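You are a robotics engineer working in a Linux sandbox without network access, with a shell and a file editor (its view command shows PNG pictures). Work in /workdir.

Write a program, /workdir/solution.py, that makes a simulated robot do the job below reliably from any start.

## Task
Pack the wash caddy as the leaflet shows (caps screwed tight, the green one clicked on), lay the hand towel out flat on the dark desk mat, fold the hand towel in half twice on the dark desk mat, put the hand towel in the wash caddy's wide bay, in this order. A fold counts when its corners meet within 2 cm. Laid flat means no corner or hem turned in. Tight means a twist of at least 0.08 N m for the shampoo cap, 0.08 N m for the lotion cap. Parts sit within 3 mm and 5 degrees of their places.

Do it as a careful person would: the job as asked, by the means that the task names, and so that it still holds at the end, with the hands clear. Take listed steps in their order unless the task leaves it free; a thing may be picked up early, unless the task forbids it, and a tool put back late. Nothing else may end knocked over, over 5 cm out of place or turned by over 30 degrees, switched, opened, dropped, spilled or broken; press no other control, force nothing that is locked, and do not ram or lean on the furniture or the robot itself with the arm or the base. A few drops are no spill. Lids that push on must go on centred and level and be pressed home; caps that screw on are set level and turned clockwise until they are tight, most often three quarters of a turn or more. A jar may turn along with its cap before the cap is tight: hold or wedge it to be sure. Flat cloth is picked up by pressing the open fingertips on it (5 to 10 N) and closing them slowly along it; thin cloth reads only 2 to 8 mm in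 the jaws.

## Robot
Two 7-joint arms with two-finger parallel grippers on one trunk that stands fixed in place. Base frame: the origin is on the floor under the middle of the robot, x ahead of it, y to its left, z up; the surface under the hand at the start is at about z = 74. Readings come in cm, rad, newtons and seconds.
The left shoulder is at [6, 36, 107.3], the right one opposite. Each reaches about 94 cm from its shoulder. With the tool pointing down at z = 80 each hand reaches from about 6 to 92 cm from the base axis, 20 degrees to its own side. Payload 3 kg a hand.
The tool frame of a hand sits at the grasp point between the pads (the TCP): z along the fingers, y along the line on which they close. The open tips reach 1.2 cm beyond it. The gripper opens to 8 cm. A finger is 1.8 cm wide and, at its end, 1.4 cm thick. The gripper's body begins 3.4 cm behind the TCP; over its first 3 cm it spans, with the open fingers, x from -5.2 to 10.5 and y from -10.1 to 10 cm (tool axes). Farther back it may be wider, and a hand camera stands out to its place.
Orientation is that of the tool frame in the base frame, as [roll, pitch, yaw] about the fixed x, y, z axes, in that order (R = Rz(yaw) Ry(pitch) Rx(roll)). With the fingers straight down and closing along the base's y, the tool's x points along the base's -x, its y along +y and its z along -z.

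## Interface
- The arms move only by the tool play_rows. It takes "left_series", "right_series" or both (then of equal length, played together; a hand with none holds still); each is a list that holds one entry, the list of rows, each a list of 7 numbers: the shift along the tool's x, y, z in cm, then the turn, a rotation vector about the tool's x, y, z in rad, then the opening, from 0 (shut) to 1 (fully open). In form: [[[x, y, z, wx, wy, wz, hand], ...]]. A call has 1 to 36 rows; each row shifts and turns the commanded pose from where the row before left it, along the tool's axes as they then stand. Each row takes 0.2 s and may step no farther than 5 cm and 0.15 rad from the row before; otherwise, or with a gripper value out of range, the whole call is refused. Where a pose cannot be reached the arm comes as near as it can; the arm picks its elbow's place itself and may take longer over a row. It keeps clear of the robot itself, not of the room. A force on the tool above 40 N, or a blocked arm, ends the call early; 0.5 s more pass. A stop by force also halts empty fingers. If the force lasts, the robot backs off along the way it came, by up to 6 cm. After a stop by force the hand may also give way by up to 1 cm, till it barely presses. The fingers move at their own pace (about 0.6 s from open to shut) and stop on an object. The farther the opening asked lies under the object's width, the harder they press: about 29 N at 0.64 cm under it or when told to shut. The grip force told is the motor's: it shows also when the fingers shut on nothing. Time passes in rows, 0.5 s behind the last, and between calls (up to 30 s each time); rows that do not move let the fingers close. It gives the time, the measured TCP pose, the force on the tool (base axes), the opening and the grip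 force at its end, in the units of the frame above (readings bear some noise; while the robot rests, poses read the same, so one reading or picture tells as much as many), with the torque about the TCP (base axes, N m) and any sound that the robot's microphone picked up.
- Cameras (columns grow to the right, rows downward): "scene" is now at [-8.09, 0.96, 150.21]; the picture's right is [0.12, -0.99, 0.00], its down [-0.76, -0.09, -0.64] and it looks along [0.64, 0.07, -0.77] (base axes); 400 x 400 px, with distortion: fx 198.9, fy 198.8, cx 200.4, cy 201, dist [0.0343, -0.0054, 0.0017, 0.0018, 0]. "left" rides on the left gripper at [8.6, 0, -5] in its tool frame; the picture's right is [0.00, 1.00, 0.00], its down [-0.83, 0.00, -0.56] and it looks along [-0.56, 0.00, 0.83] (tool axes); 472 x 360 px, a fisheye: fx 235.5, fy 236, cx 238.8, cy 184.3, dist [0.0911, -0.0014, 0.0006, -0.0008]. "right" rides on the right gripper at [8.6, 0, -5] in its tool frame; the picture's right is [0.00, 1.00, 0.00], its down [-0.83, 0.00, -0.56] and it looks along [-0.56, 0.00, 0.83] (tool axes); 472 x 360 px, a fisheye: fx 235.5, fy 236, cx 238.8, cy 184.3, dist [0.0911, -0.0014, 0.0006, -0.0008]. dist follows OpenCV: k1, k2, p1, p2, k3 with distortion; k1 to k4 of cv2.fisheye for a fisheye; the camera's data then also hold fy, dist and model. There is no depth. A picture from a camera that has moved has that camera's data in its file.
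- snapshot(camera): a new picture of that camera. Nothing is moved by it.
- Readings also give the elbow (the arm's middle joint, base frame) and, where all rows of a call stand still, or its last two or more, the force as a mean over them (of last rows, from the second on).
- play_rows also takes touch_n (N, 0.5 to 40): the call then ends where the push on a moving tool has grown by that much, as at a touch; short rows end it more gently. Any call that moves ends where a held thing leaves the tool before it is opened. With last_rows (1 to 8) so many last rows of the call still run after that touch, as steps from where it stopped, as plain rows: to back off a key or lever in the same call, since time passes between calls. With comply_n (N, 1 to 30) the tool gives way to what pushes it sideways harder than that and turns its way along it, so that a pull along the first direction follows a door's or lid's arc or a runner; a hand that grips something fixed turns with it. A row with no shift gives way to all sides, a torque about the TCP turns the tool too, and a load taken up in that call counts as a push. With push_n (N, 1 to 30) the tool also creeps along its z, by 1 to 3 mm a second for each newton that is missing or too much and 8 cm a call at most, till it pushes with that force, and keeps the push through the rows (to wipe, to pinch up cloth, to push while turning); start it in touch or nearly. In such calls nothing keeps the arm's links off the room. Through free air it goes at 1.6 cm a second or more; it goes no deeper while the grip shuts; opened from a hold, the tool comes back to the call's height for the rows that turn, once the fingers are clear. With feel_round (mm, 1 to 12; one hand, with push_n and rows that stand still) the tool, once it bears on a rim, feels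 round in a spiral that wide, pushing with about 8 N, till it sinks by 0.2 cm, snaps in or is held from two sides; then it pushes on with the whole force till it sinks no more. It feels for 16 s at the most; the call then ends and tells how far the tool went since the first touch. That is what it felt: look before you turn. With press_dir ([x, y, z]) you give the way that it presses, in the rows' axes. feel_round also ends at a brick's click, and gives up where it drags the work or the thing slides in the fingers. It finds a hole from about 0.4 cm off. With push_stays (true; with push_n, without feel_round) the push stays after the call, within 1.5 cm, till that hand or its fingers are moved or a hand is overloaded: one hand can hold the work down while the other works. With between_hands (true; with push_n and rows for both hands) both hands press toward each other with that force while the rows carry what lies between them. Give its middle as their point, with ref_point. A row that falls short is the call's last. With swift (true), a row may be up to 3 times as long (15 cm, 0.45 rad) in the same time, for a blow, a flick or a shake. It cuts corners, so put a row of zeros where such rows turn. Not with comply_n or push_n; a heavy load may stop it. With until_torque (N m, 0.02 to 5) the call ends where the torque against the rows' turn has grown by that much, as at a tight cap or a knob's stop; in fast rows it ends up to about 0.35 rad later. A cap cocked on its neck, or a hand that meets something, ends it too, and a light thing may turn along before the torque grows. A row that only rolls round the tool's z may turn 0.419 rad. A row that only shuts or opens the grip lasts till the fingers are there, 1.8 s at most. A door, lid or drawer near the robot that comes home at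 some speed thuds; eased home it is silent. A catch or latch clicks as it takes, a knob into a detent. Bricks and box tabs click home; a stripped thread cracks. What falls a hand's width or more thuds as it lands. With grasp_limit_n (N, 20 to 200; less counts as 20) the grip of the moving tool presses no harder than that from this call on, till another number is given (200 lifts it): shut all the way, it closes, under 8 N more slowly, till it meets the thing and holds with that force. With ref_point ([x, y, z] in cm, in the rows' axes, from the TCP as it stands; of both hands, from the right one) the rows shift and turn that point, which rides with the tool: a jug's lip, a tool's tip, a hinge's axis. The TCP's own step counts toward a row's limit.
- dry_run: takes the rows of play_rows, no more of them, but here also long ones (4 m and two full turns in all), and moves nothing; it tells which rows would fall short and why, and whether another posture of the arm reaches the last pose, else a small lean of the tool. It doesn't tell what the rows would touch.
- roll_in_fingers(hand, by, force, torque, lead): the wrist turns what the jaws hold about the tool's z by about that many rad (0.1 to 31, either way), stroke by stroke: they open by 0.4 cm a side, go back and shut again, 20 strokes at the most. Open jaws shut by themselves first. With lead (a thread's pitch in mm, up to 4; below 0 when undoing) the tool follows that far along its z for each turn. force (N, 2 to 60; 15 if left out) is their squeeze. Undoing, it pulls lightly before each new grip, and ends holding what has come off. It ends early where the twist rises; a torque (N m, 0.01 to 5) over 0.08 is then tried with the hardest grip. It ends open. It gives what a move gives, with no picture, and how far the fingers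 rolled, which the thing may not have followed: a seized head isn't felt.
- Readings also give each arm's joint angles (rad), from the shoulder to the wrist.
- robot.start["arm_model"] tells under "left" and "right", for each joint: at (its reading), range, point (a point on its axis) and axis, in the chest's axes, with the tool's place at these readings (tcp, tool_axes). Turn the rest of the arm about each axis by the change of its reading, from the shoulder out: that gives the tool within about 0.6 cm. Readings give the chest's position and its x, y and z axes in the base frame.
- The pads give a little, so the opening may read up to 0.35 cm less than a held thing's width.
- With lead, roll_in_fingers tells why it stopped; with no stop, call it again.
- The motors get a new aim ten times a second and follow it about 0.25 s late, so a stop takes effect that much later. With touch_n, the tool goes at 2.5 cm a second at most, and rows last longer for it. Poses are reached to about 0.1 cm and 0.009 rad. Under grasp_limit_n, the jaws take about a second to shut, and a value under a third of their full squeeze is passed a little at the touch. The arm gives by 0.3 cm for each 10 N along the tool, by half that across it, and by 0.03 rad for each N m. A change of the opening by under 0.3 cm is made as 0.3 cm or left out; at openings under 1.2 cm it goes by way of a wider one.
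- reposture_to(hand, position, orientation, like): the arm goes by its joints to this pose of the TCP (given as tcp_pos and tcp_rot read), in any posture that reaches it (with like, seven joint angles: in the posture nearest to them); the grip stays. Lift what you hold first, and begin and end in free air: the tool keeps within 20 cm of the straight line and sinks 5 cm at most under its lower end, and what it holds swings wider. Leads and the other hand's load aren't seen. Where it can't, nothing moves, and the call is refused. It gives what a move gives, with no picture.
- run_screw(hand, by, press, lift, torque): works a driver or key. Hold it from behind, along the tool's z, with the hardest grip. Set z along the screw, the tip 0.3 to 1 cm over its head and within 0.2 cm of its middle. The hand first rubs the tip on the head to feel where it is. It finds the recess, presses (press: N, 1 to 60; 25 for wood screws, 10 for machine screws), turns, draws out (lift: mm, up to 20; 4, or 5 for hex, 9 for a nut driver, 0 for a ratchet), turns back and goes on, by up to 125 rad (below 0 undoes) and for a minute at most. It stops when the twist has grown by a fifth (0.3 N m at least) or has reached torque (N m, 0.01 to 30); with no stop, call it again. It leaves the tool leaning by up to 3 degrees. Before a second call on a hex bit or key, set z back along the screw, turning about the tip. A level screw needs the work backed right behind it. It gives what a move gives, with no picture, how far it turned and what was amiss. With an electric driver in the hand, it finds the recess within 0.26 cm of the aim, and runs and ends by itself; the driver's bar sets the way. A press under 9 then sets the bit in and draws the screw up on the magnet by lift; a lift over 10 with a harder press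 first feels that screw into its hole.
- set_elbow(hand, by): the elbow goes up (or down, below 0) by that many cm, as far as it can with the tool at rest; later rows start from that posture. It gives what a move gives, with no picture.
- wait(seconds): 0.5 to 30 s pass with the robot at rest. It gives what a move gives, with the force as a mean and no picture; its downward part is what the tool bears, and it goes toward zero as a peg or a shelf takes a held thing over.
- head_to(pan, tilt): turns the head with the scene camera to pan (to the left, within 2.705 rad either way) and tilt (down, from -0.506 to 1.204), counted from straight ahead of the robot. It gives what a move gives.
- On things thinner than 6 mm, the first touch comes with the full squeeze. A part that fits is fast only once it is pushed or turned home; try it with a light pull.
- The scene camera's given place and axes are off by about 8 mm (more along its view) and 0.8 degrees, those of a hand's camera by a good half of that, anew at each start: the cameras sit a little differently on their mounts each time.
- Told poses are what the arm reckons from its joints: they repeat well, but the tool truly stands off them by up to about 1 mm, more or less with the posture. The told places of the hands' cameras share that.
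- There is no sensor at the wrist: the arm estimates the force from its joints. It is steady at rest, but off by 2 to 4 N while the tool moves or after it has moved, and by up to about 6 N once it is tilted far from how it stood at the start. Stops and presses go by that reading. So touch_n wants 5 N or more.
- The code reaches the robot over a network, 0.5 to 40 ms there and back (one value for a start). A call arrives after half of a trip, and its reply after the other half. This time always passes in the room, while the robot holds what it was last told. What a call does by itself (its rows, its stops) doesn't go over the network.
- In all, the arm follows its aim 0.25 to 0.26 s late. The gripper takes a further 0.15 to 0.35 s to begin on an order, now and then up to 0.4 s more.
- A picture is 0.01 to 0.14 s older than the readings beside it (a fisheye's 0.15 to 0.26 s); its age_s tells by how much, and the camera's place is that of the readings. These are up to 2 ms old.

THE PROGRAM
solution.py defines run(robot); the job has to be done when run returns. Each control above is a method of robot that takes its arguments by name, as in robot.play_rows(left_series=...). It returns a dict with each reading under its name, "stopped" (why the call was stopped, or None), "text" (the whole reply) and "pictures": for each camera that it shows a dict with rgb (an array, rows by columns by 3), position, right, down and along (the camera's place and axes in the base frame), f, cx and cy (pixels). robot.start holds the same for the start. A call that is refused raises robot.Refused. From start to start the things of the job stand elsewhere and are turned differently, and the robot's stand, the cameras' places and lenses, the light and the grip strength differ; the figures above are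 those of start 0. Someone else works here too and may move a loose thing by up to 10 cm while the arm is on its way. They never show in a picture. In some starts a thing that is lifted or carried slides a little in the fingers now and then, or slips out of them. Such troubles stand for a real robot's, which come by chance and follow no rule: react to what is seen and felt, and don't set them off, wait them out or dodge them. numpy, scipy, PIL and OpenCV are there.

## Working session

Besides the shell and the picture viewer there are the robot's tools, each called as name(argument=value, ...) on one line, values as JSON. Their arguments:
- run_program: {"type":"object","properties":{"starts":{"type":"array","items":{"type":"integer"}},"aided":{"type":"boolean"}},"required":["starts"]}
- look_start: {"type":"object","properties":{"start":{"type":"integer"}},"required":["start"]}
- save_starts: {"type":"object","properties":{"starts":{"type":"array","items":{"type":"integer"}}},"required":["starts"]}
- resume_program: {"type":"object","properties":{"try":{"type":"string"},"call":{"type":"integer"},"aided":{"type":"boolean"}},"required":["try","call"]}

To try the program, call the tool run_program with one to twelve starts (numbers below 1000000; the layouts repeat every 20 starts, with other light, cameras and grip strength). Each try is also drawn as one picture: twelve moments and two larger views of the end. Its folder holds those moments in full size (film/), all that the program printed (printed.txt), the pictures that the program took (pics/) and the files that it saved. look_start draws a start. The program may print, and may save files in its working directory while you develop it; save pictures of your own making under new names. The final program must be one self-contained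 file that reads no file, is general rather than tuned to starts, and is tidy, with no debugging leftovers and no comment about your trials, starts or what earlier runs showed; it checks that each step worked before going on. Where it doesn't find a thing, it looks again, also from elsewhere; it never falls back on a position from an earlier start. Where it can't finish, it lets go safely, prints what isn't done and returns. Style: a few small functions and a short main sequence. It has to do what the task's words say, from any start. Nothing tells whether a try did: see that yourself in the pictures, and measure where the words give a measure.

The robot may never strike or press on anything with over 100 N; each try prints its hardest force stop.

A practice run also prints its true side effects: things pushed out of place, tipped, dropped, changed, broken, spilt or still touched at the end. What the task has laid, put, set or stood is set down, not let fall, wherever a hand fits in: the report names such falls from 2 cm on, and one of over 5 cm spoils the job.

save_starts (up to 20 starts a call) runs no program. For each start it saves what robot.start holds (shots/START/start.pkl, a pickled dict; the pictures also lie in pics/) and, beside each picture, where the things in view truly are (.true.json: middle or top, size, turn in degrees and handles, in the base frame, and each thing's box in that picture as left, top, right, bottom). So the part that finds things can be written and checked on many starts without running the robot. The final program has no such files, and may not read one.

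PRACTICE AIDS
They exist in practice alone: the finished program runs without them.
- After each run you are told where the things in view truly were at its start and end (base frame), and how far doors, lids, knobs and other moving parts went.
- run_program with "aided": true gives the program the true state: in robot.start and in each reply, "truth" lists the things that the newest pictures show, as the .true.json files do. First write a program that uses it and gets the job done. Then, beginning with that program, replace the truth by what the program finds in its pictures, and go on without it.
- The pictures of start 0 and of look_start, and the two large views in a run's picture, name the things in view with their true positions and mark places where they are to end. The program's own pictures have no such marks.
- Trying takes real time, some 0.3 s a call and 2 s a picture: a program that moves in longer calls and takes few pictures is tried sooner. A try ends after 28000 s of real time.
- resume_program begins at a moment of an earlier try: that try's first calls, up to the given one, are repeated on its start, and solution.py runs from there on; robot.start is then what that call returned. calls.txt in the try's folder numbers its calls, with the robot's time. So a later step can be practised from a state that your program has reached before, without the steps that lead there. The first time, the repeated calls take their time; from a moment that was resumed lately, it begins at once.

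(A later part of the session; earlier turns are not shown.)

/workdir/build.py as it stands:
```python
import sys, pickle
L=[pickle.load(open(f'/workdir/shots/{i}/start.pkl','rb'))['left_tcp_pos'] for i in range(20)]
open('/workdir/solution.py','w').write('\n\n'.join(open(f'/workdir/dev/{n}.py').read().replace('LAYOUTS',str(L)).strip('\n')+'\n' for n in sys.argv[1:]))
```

```bash
cd /workdir; cat dev/toweldo.py; cat dev/mt.py; cat dev/dbg.py; cat var.sh
```

```text
# ---------------------------------------------------------------- handling the towel

CLOTH_GRIP = TABLE + TIP + 0.13  # the TCP's height with the fingertips just off the mat
INSET = 1.6  # a hem is gripped this far from its corner
HEM_GRIPS = {1: (5.0, 3.5, 0.085, 0.13), 2: (6.0, 4.3, 0.13, 0.2), 4: (7.0, 5.3, 0.2, 0.32)}  # layers: opening, bite, leans

TRIES = {"hem": 4, "diagonal": 1, "faint hem": 1, "tip": 3, "middle": 1}  # how often in a row a way of spreading is worth trying

Desk = namedtuple("Desk", "near left caddy")  # the mat's near and left edges, and the middle of the caddy's left rim
Grip = namedtuple("Grip", "hand start end opening")  # the poses before and after the fingers close


def is_clear(desk, p):
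    """Whether the hand's body keeps off the caddy and off what stands behind that."""
    body = p[:3] + np.array([(10.5, 3, -3.4), (10.5, -3, -3.4), (3.2, 10, -3.4), (3.2, -10, -3.4), (-3.2, 10, -3.4),
                             (-3.2, -10, -3.4), (-5.2, 0, -3.4), (0, 5, 1), (0, -5, 1)]) @ tool_axes(p).T
    x, y = (body[:, :2] - desk.caddy).T
    return not np.any(((y < 0.8) & (body[:, 2] < CADDY_RIM + 0.8)) | ((y < 10.5) & (x > 15 + 0.36 * (body[:, 2] - TABLE))))


def first_grip(desk, hand, yaw, opening, start, end):
    """The grip that closes across yaw, turned round or pitched as far as reach and room need; or None."""
    arm = start[:2] - hand.shoulder[:2]
    best = P['aside'] * np.sign(toward(yaw) @ left_of(arm)) * (norm(arm) < 50)  # close in, an upright hand would straighten the wrist
    for pitch, half_turns in product(sorted(np.arange(-0.35, 0.36, 0.05), key=lambda a: abs(a - best)), (0, -1, 1)):
        poses = [p + pose((0, 0), 0, yaw + np.pi * half_turns, pitch * toward(yaw)) for p in (start, end)]
        if all(hand.reaches(p) and is_clear(desk, p) for p in poses):
            return Grip(hand, *poses, opening)


def hem_grip(desk, hand, point, outward, yaw, layers=1):
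    """One finger holds the cloth down while the other, on the mat, scoops the hem up against it."""
    opening, bite, lean, last_lean = P.get(f'g{layers}', HEM_GRIPS[layers])
    return first_grip(desk, hand, yaw, opening, pose(point + outward * (opening / 2 - bite), CLOTH_GRIP, 0, lean * outward),
                      pose(point - outward * bite, CLOTH_GRIP, 0, last_lean * outward))


def tip_grip(desk, hand, tip):
    """Takes a clean corner by one of its hems, any other tip by a ridge that runs out into it."""
    inward = heading(tip.inward)
    if tip.square:
        grips = [hem_grip(desk, hand, tip.point + INSET * toward(inward + by), -toward(inward - by), inward + by) for by in (np.pi / 4, -np.pi / 4)]
        return min(filter(None, grips), key=lambda grip: norm(grip.start[4:]), default=None)
    p = pose(tip.point + 2.2 * tip.inward, CLOTH_GRIP)
    return next(filter(None, (first_grip(desk, hand, inward + by, 4.0, p, p) for by in (0, 0.3, -0.3, 0.6, -0.6))), None)


def park(hand, desk):
    """Takes the hand out of the other's way: the right one beyond the caddy, the left one to the mat's end."""
    here = hand.pose
    x = max(desk.caddy[0] - 3, 42)
    y = desk.left - 10 if hand.name == "left" else desk.caddy[1] - 44
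    if norm(here[:2] - (x, y)) > 12 or here[2] < TABLE + 20:
        hand.go(hand.eased(shifted(here, z=5)), hand.eased(pose((x, here[1]), TABLE + 24, here[3])), hand.eased(pose((x, y), TABLE + 26)))


def approach(grip, desk):
    hand, goal = grip.hand, grip.start
    over = pose((min(goal[0], max(desk.caddy[0], 45)), goal[1]), TABLE + 20, goal[3])
    hand.go(hand.eased(over), hand.eased(shifted(goal, z=9)), hand.eased(shifted(goal, z=5)), opening=grip.opening)


def close_on_cloth(hand, start, end, opening):
    """Presses the open fingertips on the cloth and closes them slowly along it."""
    lowest = shifted(start, z=0.9 * norm(start[4:]) * np.all(start == end) - 0.5 * np.any(start != end))
    astride = hand.touch(lowest, 5) < lowest[2] + 0.12 and np.all(start == end)  # both fingers are beside a narrow tip
    push = {} if astride else {"push_n": max(7, 1.25 * opening), "press_dir": (-tool_axes(start)[2]).tolist()}
    hand.go(rest=2 + int(max(hand.pose[2] - CLOTH_GRIP, 0) / 0.35), **push)
    start, end = hand.pose, hand.pose + end - start
    for _ in range(3):
        shares = np.minimum(np.arange(opening - hand.gap + 0.5, opening + 1.75, 0.5) / opening, 1)
        try:
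            return hand.go(*(start + share * (end - start) for share in shares), opening=opening * (1 - shares), **push)
        except Trouble as trouble:
            log('SNAG', trouble)
    raise Trouble("the fingertips catch on the mat")


def pinch(desk, grips):
    for grip in grips[::-1]:
        approach(grip, desk)
    for grip in grips:
        close_on_cloth(*grip)
    hands = [grip.hand for grip in grips]
    hands[0].rig.go({hand: [hand.eased(shifted(hand.pose, z=1.5))] for hand in hands}, step=0.75, rest=1)
    log('PINCH', [hand.gap for hand in hands])
    if not all(hand.holds for hand in hands):
        raise Trouble("the pinch got no cloth")


def let_go(rig, opening=5.0, leave=(0.0, 0.0)):
    """Sets down what the hands hold of the towel, opens them and lifts them off."""
    hands = [hand for hand in (rig.left, rig.right) if hand.opening == 0]
    for hand in hands:
        if hand.holds and hand.pose[2] > TABLE + 6:
            hand.touch(hand.eased(pose(hand.pose, TABLE + 5, hand.pose[3])), 10)
        elif hand.pose[2] < CLOTH_GRIP + 0.3:
            hand.go(shifted(hand.pose, z=1))
    if hands:
        rig.go({hand: [hand.pose] for hand in hands}, opening=opening, rest=2)
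        rig.go({hand: [hand.eased(shifted(hand.pose, leave, 5))] for hand in hands}, step=2.0)


def carry(rig, ways, **options):
    rig.go({hand: [hand.eased(p) for p in way] for hand, way in ways.items()}, **options)
    if not all(hand.holds for hand in ways):
        raise Trouble("the towel slipped out of the fingers")


def find_desk(rig, kit):
    """Finds the mat's edges from several sides, which also tells the errors of the left hand's camera."""
    hand = rig.left
    middle = find_with_head(rig, towel_middle)
    views = [hand.look(hand.eased(pose(middle + [0, 9], TABLE + 32, 0.0, (0.38, 0.0))), opening=8)]
    corner = rough_mat_corner(views[0], middle)
    for x, y, yaw in ((22, -14, 1.3), (20, -16, -0.1), (18, -22, -1.5), (15, -17, -2.7)):
        views.append(hand.look(hand.eased(pose(corner + [x, y], TABLE + 17, yaw, 0.2 * toward(yaw)))))
    return Desk(*fit_mat(views, corner), placed([0, 24.25, 0], kit["caddy"])[:2])


def see_towel(rig, desk, height=TABLE + 0.3):
    """The towel from above, with the hands clear of it."""
    hand = rig.left
    park(rig.right, desk)
    low, high = np.array([desk.near - 4, desk.caddy[1] - 8]), np.array([desk.near + 50, desk.left + 4])
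    middle = np.array([desk.near + 25, desk.left - 28])
    view = hand.look(*route(hand, pose(middle, TABLE + 32, 0.0, (0.38, 0.0)), 0)[1:], opening=8)
    hand.unwind()
    rig.right.unwind()
    towel = Towel(view, low, high, height)
    spy_towel(rig, view, towel, desk)
    return towel


def work_line(rig, desk):
    """Where the flat towel's near right corner is to lie, and the way its near hem runs, so that both hands get at it."""
    for skew in np.arange(0, 0.25, 0.01):
        corner, along = np.array([desk.near + 3.5, desk.caddy[1] + 13 + 20 * skew]), toward(np.pi / 2 - skew)
        if norm(corner + (LONG - INSET) * along - rig.left.shoulder[:2]) > 31:
            break
    return corner, along


def hang_and_drag(rig, desk, grip, tip):
    """Lifts the towel by one tip and draws it out into a strip."""
    hand = grip.hand
    first, last = np.array([desk.near + 34, desk.left - 9]), np.array([desk.near + 10, desk.caddy[1] + 14])
    pinch(desk, [grip])
    yaw = grip.end[3] + wrap(heading(first - last) - heading(tip.inward))
    yaw = min(yaw + np.array([-2, 0, 2]) * np.pi, key=lambda a: abs(a - np.mean(hand.yaws(last))))
    way = [pose(first + share * (last - first), TABLE + z, yaw) for share, z in ((0, 53), (0, 48), (0.57, 22), (0.87, 8), (1, 2))]
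    carry(rig, {hand: [shifted(hand.pose, z=14), *way]})
    let_go(rig, 4.0)


def stretch_and_lay(rig, desk, grips, span, depth, start, along, feel=True):
    """Lifts the towel by two corners, pulls it taut to about span and draws it out depth cm away from the robot.

    Its trailing side is to lie on the line that runs from start, below the right hand, along.
    """
    pinch(desk, grips)
    right, left = rig.right, rig.left
    across = left.pose[:2] - right.pose[:2]
    yaws = {hand: hand.pose[3] + wrap(heading(along) - heading(across)) for hand in (right, left)}

    def both(width, *stations):
        return {hand: [pose(start + (span + side * width) / 2 * along - x * left_of(along), TABLE + z, yaws[hand]) for x, z in stations]
                for hand, side in ((right, -1), (left, 1))}

    top = (-2.5, depth + 3.5)
    carry(rig, {hand: [shifted(hand.pose, z=10)] for hand in (right, left)})
    carry(rig, both(min(norm(across), span) - 2, top), rest=2)
    if feel:
        carry(rig, both(span + 2, top), step=0.5, touch_n=6)
    width = norm(left.pose[:3] - right.pose[:3]) - P['slack'] if feel else span + P['firm']
    log('TAUT', width)
    carry(rig, both(width, (-2.5, depth - 0.5), (0.38 * depth, 0.68 * depth), (0.8 * depth, 7), (depth, 2.3)), step=3)
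    let_go(rig)


def long_hems(towel):
    """The pairs of tips, right one first, between which a long hem may lie, with the share of it that shows."""
    for pair in combinations(towel.tips, 2):
        a, b = sorted(pair, key=lambda tip: tip.point[1])
        if 34 < norm(a.point - b.point) < LONG + 3 and (a.square or b.square):
            yield a, b, towel.edge_between(a.point, b.point)


def hem_grips(rig, desk, towel, a, b):
    """The grips of the right and the left hand at the ends of a hem."""
    along = unit(b.point - a.point)
    outward = left_of(along) * np.sign(left_of(along) @ (a.point - towel.middle))
    return [hem_grip(desk, hand, tip.point + INSET * way, outward, heading(way)) if tip.square else tip_grip(desk, hand, tip)
            for hand, tip, way in ((rig.right, a, along), (rig.left, b, -along))]


def hem_moves(rig, desk, towel, name, least, spread):
    """Lays a towel of at least that spread anew by a long hem of which at least that share shows; clean and near ones first."""
    corner, along = work_line(rig, desk)
    hems = [(min(shows, 0.75) + a.square * b.square / 10 - (a.point + b.point)[0] / 2000, a, b) 
            for a, b, shows in long_hems(towel) if shows > least and towel.spread > spread]
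    for _, a, b in sorted(hems, key=lambda hem: -hem[0]):
        grips = hem_grips(rig, desk, towel, a, b)
        if all(grips):
            yield name, partial(stretch_and_lay, rig, desk, grips, LONG - 2 * INSET, SHORT - 2, corner + INSET * along, along,
                                not (a.square and b.square and norm(a.point - b.point) > LONG - 1.5))


def diagonal_moves(rig, desk, towel):
    """Stretches a strip by its ends, which lays two flaps open."""
    start = np.array([desk.near + 3, desk.caddy[1] + 12.5])
    along = unit(np.array([max(start[0] + 2, 36), start[1] + 45]) - start)
    for pair in sorted(combinations(towel.tips, 2), key=lambda pair: -norm(pair[0].point - pair[1].point)):
        a, b = sorted(pair, key=lambda tip: tip.point[1])
        grips = [tip_grip(desk, rig.right, a), tip_grip(desk, rig.left, b)]
        if norm(a.point - b.point) > LONG + 2 and b.point[1] - a.point[1] > 25 and all(grips):
            yield "diagonal", partial(stretch_and_lay, rig, desk, grips, 45.0, 21.0, start, along)


def hanging_moves(rig, desk, towel, stale):
    """Hangs the towel by a tip that stands far out, though not by one just let go at the stale places."""
    def promise(tip):
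        return norm(tip.point - towel.middle) + tip.square - 30 * any(norm(tip.point - place) < 7 for place in stale)

    middle = Tip(towel.middle, toward(1.0), np.pi, False)
    for tip in [*sorted(towel.tips, key=promise, reverse=True), middle]:
        if grip := tip_grip(desk, rig.left, tip):
            yield "middle" if tip is middle else "tip", partial(hang_and_drag, rig, desk, grip, tip)


def quad(towel):
    """The four corners: near right, far right, far left, near left."""
    box = cv2.boxPoints(cv2.minAreaRect(np.float32(towel.outline)))
    box = box[np.argsort([heading(p - towel.middle) for p in box])]
    tips = np.array([tip.point for tip in towel.tips]).reshape(-1, 2)
    return np.array([tips[norm(tips - p).argmin()] if np.any(norm(tips - p) < 3) else p for p in box])


def is_flat(towel):
    corners = quad(towel)
    sides = norm(np.roll(corners, -1, axis=0) - corners)
    log('FLAT?', sides, towel.spread, [t.square for t in towel.tips], towel.creases(0.7))
    return (len(towel.tips) == 4 and all(tip.square for tip in towel.tips) and towel.spread > 0.96
            and np.all(np.abs(sides - [SHORT, LONG, SHORT, LONG]) < 1.2) and towel.creases(0.7) < 3)


def fold_grips(rig, desk, towel):
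    """The grips for the first fold, if the towel lies flat and where the hands can fold it."""
    if not is_flat(towel):
        return None
    corners = quad(towel)
    a, b = (Tip(point, None, np.pi / 2, True) for point in corners[[0, 3]])
    grips = hem_grips(rig, desk, towel, a, b)
    corner, along = work_line(rig, desk)
    return all(grips) and norm(corners[[0, 3]] - [corner, corner + LONG * along]).max() < 7 and grips


def spreading_move(rig, desk, towel, past, stale):
    """The most promising way to spread the towel further, after the past ones: its name and the move."""
    moves = [*hem_moves(rig, desk, towel, "hem", 0.75, 0.5), *diagonal_moves(rig, desk, towel),
             *hem_moves(rig, desk, towel, "faint hem", 0.42, 0.33), *hanging_moves(rig, desk, towel, stale)]
    if not moves:
        raise Trouble("the towel is out of reach")
    log('MOVES', [m[0] for m in moves])
    moves.sort(key=lambda move: (past[-TRIES[move[0]]:] == [move[0]] * TRIES[move[0]], past[-1:] == ["tip"] and move[0] != "diagonal"))
    return moves[0]


def fold_lengthwise(rig, desk, towel):
    """Both hands lay the near hem on the far one."""
    corners = quad(towel)
    grips = fold_grips(rig, desk, towel)
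    along = unit(corners[2] - corners[1])
    away = -left_of(along)
    pinch(desk, grips)
    spy_cloth('G1', rig.right, rig.left)
    span = norm(rig.left.pose[:2] - rig.right.pose[:2]) + P['spread']
    ways = {}
    for grip, side in zip(grips, (-1, 1)):
        first, last = grip.hand.pose[:2], corners[1:3].mean(axis=0) + (side * span / 2 - P['shift1']) * along - (P['short1'] - side * P['twist1']) * away
        ways[grip.hand] = [pose(first + share * (last - first), TABLE + z, grip.end[3], (grip.end[4:] @ along) * along + lean * away)
                           for share, z, lean in ((0.3, 9.5, 0), (0.55, 10.5, P['lean1'] / 2), (0.8, 7.5, P['lean1']), (1, P['z1'], P['lean1']))]
    carry(rig, ways, step=1.5, rest=2)
    spy_cloth('REL1', rig.right, rig.left)
    let_go(rig, P['open1'])


def end_point(towel, corners, end, depth):
    """The point of the strip's right (0) or left (3) end that lies depth from its closed side."""
    across = left_of(unit(corners[0] - corners[3]))
    offsets = towel.outline - corners[end]
    return towel.outline[(np.abs(offsets @ across - depth) < 1.5) & (norm(offsets) < depth + 6)].mean(axis=0)


def fold_crosswise(rig, desk, towel):
    """The left hand lays the left end on the right one."""
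    corners = quad(towel)
    start, goal = (end_point(towel, corners, end, P['in2']) for end in (3, 0))
    way = unit(goal - start)
    log('ENDS', start, goal, corners)
    grip = hem_grip(desk, rig.left, start, -way, heading(left_of(way)), 2)
    if not grip:
        raise Trouble("the towel's end is out of reach")
    pinch(desk, [grip])
    spy_cloth('G2', rig.left)
    first, last = rig.left.pose[:2], goal - P['short2'] * way - P['lat2'] * left_of(way)
    carry(rig, {rig.left: [pose(first + share * (last - first), TABLE + z, grip.end[3], lean * way) for share, z, lean in
                           ((0.35, 13.5, 0.6), (0.6, 14.5, 1.0), (0.87, 10.5, 1.0), (1, P['z2'], P['lean2']))]}, step=1.5, rest=2)
    spy_cloth('REL2', rig.left)
    let_go(rig, 7.0, 2 * way)


def is_folded(towel, size):
    log('FOLDED?', towel.size(), towel.spread, towel.creases(2.2))
    return np.all(np.abs(towel.size() - size) < 2.8) and towel.creases(2.2) < 12


def put_in_bay(rig, desk, kit, towel):
    """The left hand pinches up a ridge near the packet's closed end, draws the packet out in the bay and spreads the ridge."""
    hand, corners, opening = rig.left, quad(towel), P['o3']
    closed, other = corners[2:].mean(axis=0), corners[:2].mean(axis=0)
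    way = unit(closed - other)
    heel = closed - (P['d3'] + opening) * way - P['lat3'] * left_of(way)
    pinch(desk, [Grip(hand, *(pose(heel + by * way, CLOTH_GRIP, heading(way) - np.pi / 2) for by in (opening / 2, 0.5)), opening)])
    spy_cloth('G3', hand)
    here, along = hand.pose, toward(kit["caddy"][3])
    carry(rig, {hand: [pose(here[:2] - back * way, TABLE + z, here[3]) for back, z in ((2, 8.5), (6, 15.5), (7, 24))]}, step=2)
    last = placed([*BAY, 0], kit["caddy"])[:2] + (11 - P['d3'] - opening) * along - (P['lat3'] - 0.5) * left_of(along)
    def at(back, side, z, lean=0, turn=0):
        return pose(last - back * along - side * left_of(along), TABLE + z, heading(along) - np.pi / 2 + turn, lean * along)
    for n, (name, path) in enumerate(P['paths']):
        if n:
            carry(rig, {hand: [at(2, 0, 8.5), at(6, 0, 15.5), at(7, 0, 24)]}, step=2)
        carry(rig, {hand: [at(*path[0][:2], 24, *path[0][3:])]}, step=2.5, rest=2)
        if not n:
            spy_cloth('H3', hand)
        carry(rig, {hand: [at(*p) for p in path]}, step=1.3)
        hand.touch(hand.eased(pose(hand.pose, TABLE + 2.6, hand.pose[3])), 8)
        push = {"push_n": 8, "press_dir": (-tool_axes(hand.pose)[2]).tolist()}
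        hand.go(rest=6, **push)
        spy_cloth('X' + name, hand)
    spy_cloth('REL3', hand)
    widths, here = np.linspace(hand.gap, opening, 12), hand.pose
    hand.go(*(shifted(here, (width - widths[0]) / 2 * along) for width in widths), opening=widths, rest=2, **push)
    hand.go(hand.eased(shifted(hand.pose, z=6)), step=2)


def stow_towel(rig, kit):
    desk = find_desk(rig, kit)
    log('DESK', desk, rig.left.mount.round(3).tolist())
    past, stale, folds, smooth = [], [], 0, False
    for _ in range(16):
        towel = see_towel(rig, desk, TABLE + 0.3 + 0.45 * folds)
        folds = next((n for n in range(folds, 0, -1) if is_folded(towel, (SHORT / 2, LONG / n))), 0)
        if folds == 2:
            name, move = "bay", partial(put_in_bay, rig, desk, kit, towel)
        elif folds == 1:
            name, move = "fold", partial(fold_crosswise, rig, desk, towel)
        elif smooth and fold_grips(rig, desk, towel):
            name, move = "fold", partial(fold_lengthwise, rig, desk, towel)
        else:
            name, move = spreading_move(rig, desk, towel, past, stale)
        log('MOVE', name)
        past.append(name)
        try:
            move()
            folds, smooth = folds + (name == "fold"), name == "hem" and towel.spread > 0.93
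        except Trouble as trouble:
            print(trouble); log('TROUBLE', trouble)
            let_go(rig)
            smooth = False
        if name == "bay":
            break
        stale = [hand.pose[:2] for hand in (rig.left, rig.right)]
    bay = placed([*BAY, 0], kit["caddy"])[:2]
    view = rig.left.look(*route(rig.left, pose(bay, TABLE + 22, -1.2, 0.3 * toward(-1.2)), 0), opening=8)
    towel = Towel(view, bay - 18, bay + 18, TABLE + 2)
    spy_towel(rig, view, towel, desk)
    is_folded(towel, (SHORT / 2, LONG / 2))
P = {}
PATHS = dict(
 b=[(16.5,0,14),(12,0,11),(6,0,9),(0,0,6.5)],
 i=[(19,0,14),(12,0,11),(6,0,9),(0,0,6.5)],
 j=[(19,0,15),(12,0,13),(6,0,11),(1,0,8),(0,0,6.5)],
 k=[(19,0,12.5),(13,0,10.5),(9,0,8),(0,0,7)],
 l=[(19,0,14),(12,0,11),(6,0,8),(2,0,5.5),(-1,0,5)])
def run(robot):
    rig = Rig(Spy(robot))
    V = VARIANT
    P.update(V['base']); P.update(V.get(layout(robot), {})); log('P', P)
    k = layout(robot) % len(P['order']); P['paths'] = [(n, PATHS[n]) for n in P['order'][k:] + P['order'][:k]]
    c = rig.robot.truth['wash caddy']['centre']
    try:
        stow_towel(rig, {'caddy': np.array([c[0], c[1] - 9.75, CADDY_FLOOR, 0])})
    except Trouble as t:
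        log('GIVE UP', t); print('give up', t)


import time as _time, json as _json
_LOG = []
def log(*a):
    s = ' '.join(str(np.round(x, 2).tolist()) if isinstance(x, (np.ndarray, float, np.floating)) else str(x) for x in a)
    with open('log.txt', 'a') as f: f.write(s + '\n')
_LAY = LAYOUTS
def layout(robot):
    return int(np.argmin([np.abs(np.array(l) - robot.start['left_tcp_pos']).sum() for l in _LAY]))
class Spy:
    def __init__(s, r): s._r = r; s.start = r.start; s.Refused = r.Refused; s.n = 0; s.t0 = _time.time(); s.truth = {t['name']: t for t in r.start.get('truth', [])}
    def __getattr__(s, name):
        def f(**kw):
            r = getattr(s._r, name)(**kw); s.n += 1
            if name == "snapshot":
                s.truth.update({t['name']: t for t in r.get('truth', [])}); log(f'  #{s.n} snap', kw['camera']); return r
            hs = [h for h in ('left', 'right') if h + '_series' in kw or kw.get('hand') == h]
            o = {k: (np.round(v, 2).tolist() if not isinstance(v, str) else v) for k, v in kw.items() if not k.endswith('series') and k != 'hand'}
            if 't' not in r: log(f'  #{s.n}', name, r['text']); return r
            known = tuple(['t:', 'left_', 'right_', 'chest', 'head', 'left joints', 'right joints'])
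            extra = [l for l in r['text'].split('\n') if not l.startswith(known)]
            log(f'  #{s.n} t={r["t"]} r={_time.time()-s.t0:.0f}', '' if name == 'play_rows' else name, o or '', *[f'{h[0]}:p{r[h+"_tcp_pos"]} F{r[h+"_ft_force"]} g{r[h+"_finger_gap"]} q{np.round(r[h+"_joint angles"],1).tolist()}' for h in hs], *[e[:300] for e in extra])
            return r
        return f
NAMES={('bottle','pink'):'shampoo bottle',('bottle','green'):'mist bottle',('bottle','blue'):'lotion bottle',('cap','pink'):'shampoo cap',('cap','green'):'mist cap',('cap','blue'):'lotion cap'}
def spy_kit(hand, kit):
    T = hand.rig.robot.truth; out = {}
    for k, v in kit.items():
        n = 'wash caddy' if k == 'caddy' else NAMES[k]
        t = np.zeros(2) if n not in T else np.array(T[n]['centre'][:2]) + ([0, -9.75] if k == 'caddy' else 0)
        out[k if k == 'caddy' else k[0][0] + k[1][0]] = np.r_[v[:2] - t, v[2:3 if k[0] == 'cap' else 4]].round(2).tolist()
    log('KIT', out, hand.mount.round(3).tolist())
def spy(hand, what, thing, p):
    T = hand.rig.robot.truth
    if T:
        hand.rig.robot.snapshot(camera=hand.name); log('SPY', what, thing, p, T[NAMES[thing]]['centre'], T[NAMES['bottle', thing[1]]]['centre'])
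def draw(v,T,c,r=34,px=0.25):
    g=grid(c,r,px); im=np.stack([np.nan_to_num(v.at(v.rgb[...,k],level(g,74.3))) for k in (2,1,0)],-1); im=np.uint8(np.clip(im[::-1,::-1],0,255)).copy()
    P=lambda p:(int(len(g)-1-(p[1]-g[0,0,1])/px),int(len(g)-1-(p[0]-g[0,0,0])/px))
    if T is None: return im
    im[T.at(T.lines,g)[::-1,::-1]>0.06]=(255,0,0)
    for t in T.tips: cv2.circle(im,P(t.point),4,(0,255,0) if t.square else (0,0,255),1); cv2.line(im,P(t.point),P(t.point+3*t.inward),(255,255,255),1)
    for a,b in combinations(T.tips,2):
        d=norm(a.point-b.point)
        if 34<d<44.5 and T.edge_between(a.point,b.point)>0.45: cv2.putText(im,f'{d:.0f}/{T.edge_between(a.point,b.point):.2f}',P((a.point+b.point)/2+[0,8]),0,.4,(255,255,0),1)
    cv2.putText(im,f'{T.spread:.2f} {T.size().round(1)} c{T.creases(1.0):.1f} {T.creases(2.2):.1f}',(4,len(g)-6),0,.45,(255,255,255),1)
    return im
_NT = [0]
def spy_towel(rig, view, towel, desk):
    _NT[0] += 1
    c = desk.caddy + [0, 30.5] if towel.middle[1] > desk.caddy[1] else towel.middle
    cv2.imwrite(f'top{_NT[0]:02d}.png', draw(view, towel, c))
    t = rig.robot.truth.get('hand towel', {})
    log('LEAF', rig.robot.truth.get('wash caddy leaflet', {}).get('centre'), rig.robot.truth.get('wash caddy', {}).get('centre'))
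    log('TOP', _NT[0], round(towel.spread, 2), [(x.point.round(1).tolist(), int(x.square)) for x in towel.tips], t.get('own_corners'), t.get('lies_open'))
def spy_cloth(tag, *hands):
    for h in hands:
        if h.rig.robot.truth: h.rig.robot.snapshot(camera=h.name)
    log(tag, [h.pose.round(2).tolist() for h in hands], hands[0].rig.robot.truth.get('hand towel', {}).get('own_corners'))
#!/bin/bash
# var.sh 'dict' files...
v="$1"; shift; python3 build.py "$@"; python3 - "$v" <<'P'
import sys; s=open('/workdir/solution.py').read().replace('VARIANT',sys.argv[1]); open('/workdir/solution.py','w').write(s)
P
date
```

```bash
cd /workdir; cat dev/kitsee.py; cat dev/kitdo.py; cat dev/towelsee.py; cat dev/mk.py; cat build.py; cat fake.py
```

```text
# ---------------------------------------------------------------- finding the kit
# A kit maps "caddy", ("bottle", colour) and ("cap", colour) to [x, y, z of the foot, yaw].
# The caddy's place is that of its middle socket.

SOCKETS = {"pink": 8.2, "green": -8.2, "blue": 0.0}  # along the caddy, as the leaflet shows them
BAY = (0.0, 14.35)
CADDY_FLOOR, CADDY_RIM, TRAY_FLOOR = TABLE + 0.6, TABLE + 4.7, TABLE + 0.4
BOTTLE_HEIGHT = {"pink": 10.0, "green": 11.6, "blue": 10.0}
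CAP_HEIGHT = {"pink": 2.0, "green": 3.6, "blue": 2.0}
CAP_HOME = {"pink": 8.4, "green": 8.5, "blue": 8.4}  # a closed cap's rim above the bottle's foot

Solid = namedtuple("Solid", "thing colour points clean")  # clean: the heights at which its outline is fitted
Marks = namedtuple("Marks", "view thing points normals edges sought")


def prism(*rings):
    """The vertices of a square prism with rounded edges, from (half width, radius, height) rings."""
    angles = np.linspace(0, np.pi / 2, 6) + np.arange(4)[:, None] * np.pi / 2
    signs = np.sign(toward(angles.mean(axis=1))).T[:, None]
    return np.vstack([level(((half - r) * signs + r * toward(angles.T).T).reshape(-1, 2), z) for half, r, z in rings])


def kit_solids():
    for colour, along in SOCKETS.items():
        yield Solid("caddy", colour, prism((2.3, 0.01, 0), (2.3, 0.01, 4.1)) + [along, 0, 0], (2.8, 9))
        yield Solid(("bottle", colour), colour, prism((1.78, 0.5, 0), (1.78, 0.5, 8.32), (1.3, 0.05, 8.65)), (4.5, 9))
        yield Solid(("bottle", colour), colour, prism((1.1, 1.1, 8.7), (1.1, 1.1, BOTTLE_HEIGHT[colour])), (0, 0))
        yield Solid(("cap", colour), colour, prism((1.45, 1.45, 0), (1.45, 1.45, CAP_HEIGHT[colour])), (0.3, 9))


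SOLIDS = list(kit_solids())


def placed(points, place):
    return np.asarray(points) @ turn([0, 0, place[3]]).T + place[:3]


def socket(kit, colour):
    return placed([SOCKETS[colour], 0, 0], kit["caddy"])


def outline(view, solid, kit):
    """The solid's own vertices that make its outline in the view, and that outline in pixels."""
    points = placed(solid.points, kit[solid.thing])
    rays = view.rays(points)
    hull = cv2.convexHull(np.float32(rays[:, :2] / np.maximum(rays[:, 2:], 0.1)), returnPoints=False)[:, 0]
    return solid.points[hull], np.float32(view.project(points[hull]))


def share_seen(views, masks, places, heights):
    """For each place, the share of the views whose mask is set there at these heights."""
    values = np.array([view.at(mask, level(places, z)) for view, mask in zip(views, masks) for z in heights])
    return np.nansum(values, axis=0) / np.maximum(np.isfinite(values).sum(axis=0), 0.7 * len(values))


def kit_middle(view):
    """Where the three colours lie closest together on the table."""
    places = grid((65, 0), 70, 1.0)
    near = [gaussian_filter(share_seen([view], [view.mask(c)], places, [TABLE + 4]), 7) for c in SOCKETS]
    score, middle = peak(np.min(near, axis=0), places)
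    return middle if score > 0.02 else None


def search_kit(views, middle, spacing=0.3):
    """The rough places of those things that the views agree on."""
    places = grid(middle, 27, spacing)
    masks = {colour: [view.mask(colour) for view in views] for colour in SOCKETS}

    def fill(colour, heights, width):
        return uniform_filter(share_seen(views, masks[colour], places, heights), int(width / spacing) | 1)

    rims = {colour: fill(colour, [CADDY_RIM - 0.3], 4.8) for colour in SOCKETS}
    rows = [(sum(np.sqrt(np.roll(np.maximum(rims[c], 0), np.rint(-along * toward(yaw) / spacing).astype(int), (0, 1)))
                 for c, along in SOCKETS.items()), yaw) for yaw in np.arange(-1.0, 1.01, 0.05)]
    scores, yaw = max(rows, key=lambda entry: entry[0].max())
    score, xy = peak(scores, places)
    kit = {"caddy": np.array([*xy, CADDY_FLOOR, yaw])} if score > 1.5 else {}
    for colour in SOCKETS:
        score, xy = peak(fill(colour, TABLE + np.array([6.0, 7.5, 8.8]), 3.3), places)
        if score < 0.5:
            continue
        packed = "caddy" in kit and norm(xy - socket(kit, colour)[:2]) < 1.5
        kit["bottle", colour] = np.array([*xy, CADDY_FLOOR if packed else TRAY_FLOOR, yaw])
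        capped = share_seen(views, masks[colour], grid(xy, 0.4, 0.2), [CADDY_FLOOR + BOTTLE_HEIGHT[colour]]).mean()
        for (view, mask), solid in product(zip(views, masks[colour]), SOLIDS):
            if solid.colour == colour and solid.thing in kit:
                cv2.fillConvexPoly(mask, np.int32(outline(view, solid, kit)[1]), 0)
        loose, spot = peak(fill(colour, TRAY_FLOOR + CAP_HEIGHT[colour] * np.array([0.4, 0.9]), 2.1), places)
        if max(capped, loose) > 0.45:
            kit["cap", colour] = np.r_[spot, TRAY_FLOOR, 0] if loose > capped else np.r_[xy, CADDY_FLOOR + CAP_HOME[colour], 0]
    return kit


def outline_marks(view, kit, width):
    """For each solid: points of its free outline, their normals in the picture and the edge pixels found there."""
    solids = [solid for solid in SOLIDS if solid.thing in kit]
    shapes = [outline(view, solid, kit) for solid in solids]
    depths = [norm(view.rays(placed(solid.points.mean(axis=0), kit[solid.thing]))) for solid in solids]
    for solid, (vertices, pixels), depth in zip(solids, shapes, depths):
        run = np.r_[0, np.cumsum(norm(np.roll(pixels, -1, axis=0) - pixels))]
        stations = np.linspace(0, run[-1], 60, endpoint=False) + [[0], [0.3]]
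        own = np.stack([np.interp(stations, run, np.r_[axis, axis[0]]) for axis in vertices.T], axis=-1)
        here, next_to = view.project(placed(own, kit[solid.thing]))
        normals = left_of(unit(next_to - here))
        normals *= np.sign(np.sum(normals * (here - pixels.mean(axis=0)), axis=1))[:, None]
        edges, found = colour_edges(view, solid.colour, here, normals, width)
        free = (own[0, :, 2] > solid.clean[0]) & (own[0, :, 2] < solid.clean[1])
        for other, (_, cover), other_depth in zip(solids, shapes, depths):
            if other is not solid and (other_depth < depth or other.colour == solid.colour):
                free &= np.array([cv2.pointPolygonTest(cover, point, True) < -2 for point in here.tolist()])
        yield Marks(view, solid.thing, own[0][free & found], normals[free & found], edges[free & found], free.sum())


def fit_kit(views, kit, calibrate=False):
    """Moves the things (and the camera on its mount) until their outlines lie on the colour edges."""
    start = np.r_[views[0].mount, np.ravel(list(kit.values()))]
    heights = [0.01 if thing == "caddy" else 0.03 if place[2] < CADDY_RIM else 1.0 for thing, place in kit.items()]
    slack = np.r_[MOUNT_SLACK * calibrate, np.ravel([(1.0, 1.0, z, 0.3) for z in heights])]

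    def misfit(values):
        places = dict(zip(kit, values[8:].reshape(-1, 4)))
        return np.concatenate([np.sum((m.view.project(placed(m.points, places[m.thing]), values[:8]) - m.edges) * m.normals, axis=1)
                               for m in marks])

    values = start
    for width in (8, 6, 4, 3, 2.5):
        marks = [mark for view in views for mark in outline_marks(view, kit, width)]
        values = robust_fit(misfit, values, start, slack, width / 5)
        kit = dict(zip(kit, values[8:].reshape(-1, 4)))
        views[0].mount[:] = values[:8]
    return kit


def support(views, kit, things, width=1.5):
    """The share of the things' free outline along which the views show a colour edge."""
    marks = [m for view in views for m in outline_marks(view, kit, width) if m.thing in things]
    return sum(len(m.points) for m in marks) / max(sum(m.sought for m in marks), 10)
# ---------------------------------------------------------------- packing the kit

PACKING_ORDER = [("bottle", "pink"), ("bottle", "green"), ("bottle", "blue"), ("cap", "pink"), ("cap", "blue"), ("cap", "green")]
OVER_KIT = TABLE + 13.5  # what passes at this height clears the tallest bottle
SURVEY_POSES = [(-4, -2, 23, 1.6), (-2, 0, 24, 0.0), (3, 3, 23, -1.3), (-5, 7, 18, -0.3), (-5, -7, 18, 0.3),
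                (6, -3, 19, 1.7), (0, 0, 31, 0.8), (0, 0, 31, -0.7), (0, 0, 27, 2.2)]  # x, y, z, yaw about the kit


def find_with_head(rig, find):
    """What find makes of the scene camera's picture; it turns the head until there is something."""
    for pan in (None, 0.0, -0.5, 0.5):
        if pan is not None:
            rig.call("head_to", pan=pan, tilt=0.9)
        found = find(View(rig.picture("scene")))
        if found is not None:
            return found
    raise Trouble("the head camera finds nothing")


def route(hand, goal, height):
    """The way to the goal: up to height, across and down."""
    height = max(height, goal[2])
    here = hand.pose
    return [hand.eased(shifted(here, z=max(height - here[2], 0))), hand.eased(shifted(goal, z=height - goal[2])), hand.eased(goal)]


def survey(hand, kit=None):
    """Finds the kit anew from several sides, and from further ones while a thing is missing.

    The first survey, with no kit yet, takes more views and also finds the camera's errors.
    """
    middle = kit["caddy"][:2] + [0, -8] if kit else find_with_head(hand.rig, kit_middle)
    views = []
    for x, y, z, yaw in SURVEY_POSES:
        views.append(hand.look(*route(hand, pose(middle + [x, y], TABLE + z, yaw, 0.25 * toward(yaw)), 0), opening=8))
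        if len(views) < (3 if kit else 6):
            continue
        found = search_kit(views, middle)
        found = found and fit_kit(views, found, calibrate=not kit)
        missing = [thing for thing in ["caddy", *PACKING_ORDER] if thing not in found or support(views, found, [thing]) < 0.35]
        log('SURVEY', [round(support(views, found, [thing]), 2) for thing in found])
        if not missing:
            return found
    raise Trouble(f"cannot find {missing} standing upright")


def recheck(view, kit, things):
    """Refines the things' places from a close view; they must not have moved."""
    fitted = fit_kit([view], kit)
    log('AIM', things, support([view], fitted, things), [(fitted[thing][:2] - kit[thing][:2]).round(2).tolist() for thing in things])
    if support([view], fitted, things) < 0.15:
        raise Trouble(f"{things[-1]} has moved")
    for thing in things:
        if norm(fitted[thing][:2] - kit[thing][:2]) < 0.3:
            kit[thing] = (kit[thing] + fitted[thing]) / 2


def hold(thing, place):
    """The pose in which the hand holds the thing when that stands at the place."""
    kind, colour = thing
    if kind == "bottle":
        yaw = wrap(place[3], np.pi / 2)
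        return pose(place, place[2] + BOTTLE_HEIGHT[colour] - 3.0, yaw, 0.25 * toward(yaw))
    if colour == "green":
        return pose(place, place[2] + 2.4, 0.0, (0.25, 0.0))
    return pose(place, place[2] + 1.7, np.pi / 2 if place[2] < CADDY_RIM else 0.0)


def fetch(hand, kit, thing):
    """Grips the thing and lifts it a little; gives the pose of the grip."""
    width, clearance = (3.6, 7.0) if thing[0] == "bottle" else (2.9, 6.0)
    hover = shifted(hold(thing, kit[thing]), z=clearance)
    recheck(hand.look(*route(hand, hover, OVER_KIT + TIP), opening=width + 2.6), kit, [thing])
    grasp = hold(thing, kit[thing])
    hand.go(hand.eased(shifted(grasp, z=clearance - 2)))
    if hand.touch(grasp, 8) > grasp[2] + 0.5:
        raise Trouble(f"something is in the way of {thing}")
    hand.grip(0)
    if abs(hand.gap - width) > 0.35:
        raise Trouble(f"the grip missed {thing}")
    hand.go(shifted(grasp, z=1.5), step=1.0)
    return grasp


def ease_in(hand, goal, below):
    """Lowers what the hand holds toward the goal and coaxes it past a rim; tells whether the hand came below that height."""
    return hand.touch(goal) < below or hand.press(10, 6) < below or hand.press(8, 5, feel_round=3) < below


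def insert_bottle(hand, kit, thing):
    seat = hold(thing, np.r_[socket(kit, thing[1]), kit["caddy"][3]])
    hand.go(*route(hand, shifted(seat, z=5.5), OVER_KIT + seat[2] - CADDY_FLOOR))
    spy(hand, 'over socket', thing, seat)
    if not ease_in(hand, shifted(seat, z=-0.8), seat[2] + 2.5):
        raise Trouble(f"{thing} does not go into its socket")
    if hand.pose[2] > seat[2] + 0.3:
        hand.press(10, 8)


def slide_in_fingers(view, hand, thing, height):
    """How far a cap that was gripped this high above its rim has since slid down."""
    def seen(slide):
        return support([view], {thing: np.r_[hand.pose[:2], hand.pose[2] - height - slide, 0]}, [thing], 5)

    slides = np.arange(-0.3, 1.3, 0.05)
    scores = np.array([seen(slide) for slide in slides])
    log('SLIDE', np.median(slides[scores >= scores.max() - 0.03]), scores.round(1))
    return np.median(slides[scores >= scores.max() - 0.03])


def put_cap_on(hand, kit, thing):
    """Sets the cap level on its bottle's neck."""
    colour = thing[1]
    rim, neck = CADDY_FLOOR + CAP_HOME[colour], BOTTLE_HEIGHT[colour] - CAP_HOME[colour]
    home = hold(thing, np.r_[kit["bottle", colour][:2], rim, 0])
    view = hand.look(*route(hand, shifted(home, z=neck + 3.5), OVER_KIT + home[2] - rim))
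    recheck(view, kit, ["caddy", ("bottle", colour)])
    home[:3] = *kit["bottle", colour][:2], home[2] + slide_in_fingers(view, hand, thing, home[2] - rim)
    for offset in ((0, 0), (0.2, 0), (-0.2, 0)):
        hand.go(shifted(home, offset, neck + 0.7), step=2.0)
        spy(hand, 'over neck', thing, home)
        if ease_in(hand, shifted(home, offset, -1.0), home[2] + 1.1):
            break
    if not -0.7 < hand.pose[2] - home[2] < 1.1:
        raise Trouble(f"{thing} does not sit on its neck")


def screw_tight(hand):
    for _ in range(3):
        reply = hand.rig.call("roll_in_fingers", hand=hand.name, by=16, force=20, torque=0.15, lead=3)
        if "rose to the torque" in reply["text"]:
            return
        if "nothing" in reply["text"]:
            break
    raise Trouble("the cap did not come tight")


def is_home(kit, thing):
    kind, colour = thing
    if kind == "bottle":
        return norm(kit[thing][:2] - socket(kit, colour)[:2]) < 0.6
    return CADDY_RIM < kit[thing][2] < CADDY_FLOOR + CAP_HOME[colour] + 0.3


def pack_part(hand, kit, thing):
    grasp = fetch(hand, kit, thing)
    try:
        (insert_bottle if thing[0] == "bottle" else put_cap_on)(hand, kit, thing)
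    except Trouble:
        if hand.holds and hand.gap > 2.5:
            hand.go(*route(hand, shifted(grasp, z=3), OVER_KIT + grasp[2] - TABLE))
            hand.touch(shifted(grasp, z=-0.5))
        raise
    if thing == ("cap", "green"):
        hand.press(25, 12)
    elif thing[0] == "cap":
        screw_tight(hand)


def pack_caddy(rig):
    hand = rig.right
    kit = survey(hand)
    for _ in range(10):
        spy_kit(hand, kit)
        thing = next((thing for thing in PACKING_ORDER if not is_home(kit, thing)), None)
        if thing is None:
            return kit
        try:
            pack_part(hand, kit, thing)
        except Trouble as trouble:
            print(trouble); log('TROUBLE', trouble)
        hand.grip(5.5)
        hand.go(hand.eased(shifted(hand.pose, z=max(OVER_KIT + 3 - hand.pose[2], 0))), step=3)
        kit = survey(hand, kit)
    raise Trouble(f"{thing} could not be packed")
# ---------------------------------------------------------------- finding the mat and the towel

LONG, SHORT = 41.7, 27.5  # the towel's sides
CELL = 0.2  # the spacing of a view from above

Tip = namedtuple("Tip", "point inward angle square")  # square: a clean corner of the cloth


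def towel_middle(view):
    places = grid((60, 10), 60, 1.0)
    cloth = share_seen([view], [view.mask("orange")], places, [TABLE + 2])
    lit = np.nan_to_num(view.at(view.hsv[..., 2], level(places, TABLE + 2)))
    score, middle = peak(gaussian_filter(cloth * lit, 5), places)
    return middle if score > 0.2 * np.median(view.hsv[..., 2]) else None


def rough_mat_corner(view, middle):
    """The mat's near left corner: where it first turns bright on the way out from the towel."""
    steps, across = np.arange(0, 55, 0.25), np.arange(-14, 14, 1.0)
    corner = []
    for way in np.array([(-1, 0), (0, 1)]):
        points = level(middle + steps[:, None, None] * way + across[:, None] * left_of(way), TABLE)
        light = np.median(np.nan_to_num(view.at(view.rgb[..., 2], points)), axis=1)
        rise = light[6:] - light[:-6]
        if rise.max() < 0.3 * np.median(light[:60]):
            raise Trouble("cannot see the edge of the mat")
        corner.append(middle + steps[3 + np.argmax(rise)] * way)
    return np.array([corner[0][0], corner[1][1]])


def fit_mat(views, corner):
    """Fits the mat's near and left edges, and the camera's errors with them; gives their corner."""
    edge = np.array([(0, -y, 0) for y in range(2, 60)] + [(x, 0, 0) for x in range(2, 38)], float)
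    outward = np.where(edge[:, :1] > 0, (0, 1, 0), (-1, 0, 0))
    start = values = np.r_[views[0].mount, corner, TABLE, 0]

    def misfit(values):
        return np.concatenate([np.sum((view.project(placed(points, values[8:]), values[:8]) - edges) * normals, axis=1)
                               for view, points, normals, edges in marks])

    for width in (20, 12, 6, 3):
        marks = []
        for view in views:
            here, out, along = (view.project(placed(edge + 0.1 * way, values[8:])) for way in (0, outward, np.cross(outward, (0, 0, 1))))
            normals = left_of(unit(along - here))
            normals *= np.sign(np.sum(normals * (out - here), axis=1))[:, None]
            edges, found = colour_edges(view, "dark", here, normals, width)
            marks.append((view, edge[found], normals[found], edges[found]))
        values = robust_fit(misfit, values, start, np.r_[MOUNT_SLACK, 2, 2, 0, 0.05], width / 6)
        views[0].mount[:] = values[:8]
    return values[8:10]


class Towel:
    """The towel as a view from above shows it within a box of the table: outline, tips and dark lines."""

    def __init__(self, view, low, high, height=TABLE + 0.3):
        places = grid((low + high) / 2, np.max(high - low) / 2, CELL)
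        self.origin = places[0, 0]
        orange, hue, light = (np.nan_to_num(view.at(image, level(places, height)))
                              for image in (view.contrast("orange"), view.mask("orange"), view.rgb[..., 0]))
        inside = (hue > 0.5) & np.all((places > low) & (places < high), axis=-1)
        if inside.sum() * CELL ** 2 < 60:
            raise Trouble("cannot see the towel")
        cloth = np.uint8(inside & (orange > 0.4 * np.median(orange[inside])))
        contour = max(cv2.findContours(cloth, cv2.RETR_EXTERNAL, cv2.CHAIN_APPROX_NONE)[0], key=cv2.contourArea)
        cloth = cv2.fillPoly(np.zeros_like(cloth), [contour], 1)
        self.depth = cv2.distanceTransform(cloth, cv2.DIST_L2, 5) * CELL - cv2.distanceTransform(1 - cloth, cv2.DIST_L2, 5) * CELL
        self.spread = cloth.sum() * CELL ** 2 / (LONG * SHORT)
        self.middle = places[cloth > 0].mean(axis=0)
        light = gaussian_filter(light, 0.8)
        self.lines = (1 - light / np.maximum(cv2.morphologyEx(light, cv2.MORPH_CLOSE, np.ones((9, 9))), 1)) * (self.depth > 0.7)
        self.outline = self.even(self.origin + gaussian_filter(contour[:, 0, ::-1] * CELL, (1, 0), mode="wrap"))
        self.tips = list(self.find_tips())

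    @staticmethod
    def even(ring):
        """The ring, anticlockwise and in steps of one cell."""
        ring = ring if cv2.contourArea(np.float32(ring), oriented=True) > 0 else ring[::-1]
        run = np.r_[0, np.cumsum(norm(np.diff(ring, axis=0)))]
        return np.transpose([np.interp(np.arange(0, run[-1], CELL), run, axis) for axis in ring.T])

    def find_tips(self, reach=20):
        ring = self.outline
        back, ahead = unit(np.roll(ring, reach, axis=0) - ring), unit(np.roll(ring, -reach, axis=0) - ring)
        angles = (heading(back.T) - heading(ahead.T)) % (2 * np.pi)
        for i in np.flatnonzero((angles == minimum_filter1d(angles, 2 * reach, mode="wrap")) & (angles < 2.3)):
            (a, b), (c, d) = (ring.take(i + side * np.array([9, 30]), axis=0, mode="wrap") for side in (-1, 1))
            square = abs(unit(b - a) @ unit(d - c)) < 0.3
            apex = a + (b - a) * (left_of(d - c) @ (c - a)) / (left_of(d - c) @ (b - a)) if square else ring[i]
            square = square and norm(apex - ring[i]) < 0.9
            yield Tip(apex if square else ring[i], unit(back[i] + ahead[i]), angles[i], square)

    def at(self, image, points):
        return np.nan_to_num(sample(image, (points - self.origin)[..., ::-1] / CELL), nan=-1)

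    def edge_between(self, a, b):
        """The share of the way from a to b along which an edge of the cloth shows, outlined or as a dark line."""
        points = np.linspace(a, b, 80)[6:-6, None] + np.arange(-1.4, 1.5, CELL)[:, None] * left_of(unit(b - a))
        line = uniform_filter(self.at(self.lines, points), (5, 1)).max(axis=1) > 0.035
        depth = self.at(self.depth, points)
        return np.mean(line | ((depth.min(axis=1) < 0) & (depth.max(axis=1) > 0)))

    def creases(self, margin):
        """The area of the dark lines farther than margin from the outline."""
        return np.sum((self.lines > 0.06) & (self.depth > margin)) * CELL ** 2

    def size(self):
        return np.sort(cv2.minAreaRect(np.float32(self.outline))[1])
def run(robot):
    rig = Rig(Spy(robot))
    try:
        pack_caddy(rig)
    except Trouble as t:
        log('GIVE UP', t); print('give up', t)
import sys, pickle
L=[pickle.load(open(f'/workdir/shots/{i}/start.pkl','rb'))['left_tcp_pos'] for i in range(20)]
open('/workdir/solution.py','w').write('\n\n'.join(open(f'/workdir/dev/{n}.py').read().replace('LAYOUTS',str(L)).strip('\n')+'\n' for n in sys.argv[1:]))
# kinematic smoke test of solution.py with the towel pictures of a run: fake.py RUN START [-v]
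import sys,re,glob,json,os,pickle,ast,cv2,numpy as np
from scipy.spatial.transform import Rotation as R
run,st=sys.argv[1:3]; d=f'/workdir/runs/{run}_start{st}'
os.makedirs('/tmp/fake',exist_ok=True); os.chdir('/tmp/fake'); open('log.txt','w')
S={}; exec(compile(open('/workdir/solution.py').read(),'solution.py','exec'),S)
def load(f):
    x=json.load(open(f[:-4]+'.json')); x={k:(np.array(v) if isinstance(v,list) else v) for k,v in x.items()}; x['rgb']=cv2.imread(f)[:,:,::-1].copy(); return x
L=open(d+'/log.txt').read().split('\n'); pics=[f for f in sorted(glob.glob(d+'/pics/*.png')) if '/000_' not in f]; k=-1; tops=[]
for l in L:
    if ' snap ' in l: k+=1
    if l.startswith('TOP'): tops.append(pics[k])
    if l.startswith('DESK'):
        n=[float(x) for x in re.findall(r'-?\d+\.\d*',l)]; desk=S['Desk'](n[0],n[1],np.array(n[2:4])); mount=n[4:]
class Fake:
    Refused=RuntimeError
    def __init__(s):
        s.start=pickle.load(open(f'/workdir/shots/{int(st)%20}/start.pkl','rb')); s.s=dict(s.start); s.start['truth']=[{'name':'wash caddy','centre':[desk.caddy[0],desk.caddy[1]-14.5]}]
    def snapshot(s,camera): return {'pictures':{camera:load(tops.pop(0))}}
    def play_rows(s,**kw):
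        for h in ('left','right'):
            if h+'_series' in kw:
                p=np.array(s.s[h+'_tcp_pos']); A=R.from_euler('xyz',s.s[h+'_tcp_rot'])
                for r in kw[h+'_series'][0]:
                    assert np.linalg.norm(r[:3])<=5 and np.linalg.norm(r[3:6])<=.15+1e-9 and 0<=r[6]<=1,r
                    p=p+A.apply(r[:3]); A=A*R.from_rotvec(r[3:6])
                s.s[h+'_tcp_pos']=p.round(2).tolist(); s.s[h+'_tcp_rot']=A.as_euler('xyz').tolist(); s.s[h+'_finger_gap']=max(r[6]*8,.4)
        return dict(s.s,stopped=None,text='')
    def reposture_to(s,**kw): return dict(s.s,stopped=None,text='')
def fd(rig,kit): rig.left.mount[:]=mount; return desk
S['find_desk']=fd; S['spy_cloth']=lambda tag,*h:S['log'](tag,[x.pose.round(2).tolist() for x in h])
try: S['run'](Fake())
except IndexError as e:
    if tops: raise
print(st,' '.join(l[5:] for l in open('log.txt').read().split('\n') if l.startswith('MOVE ')))
```

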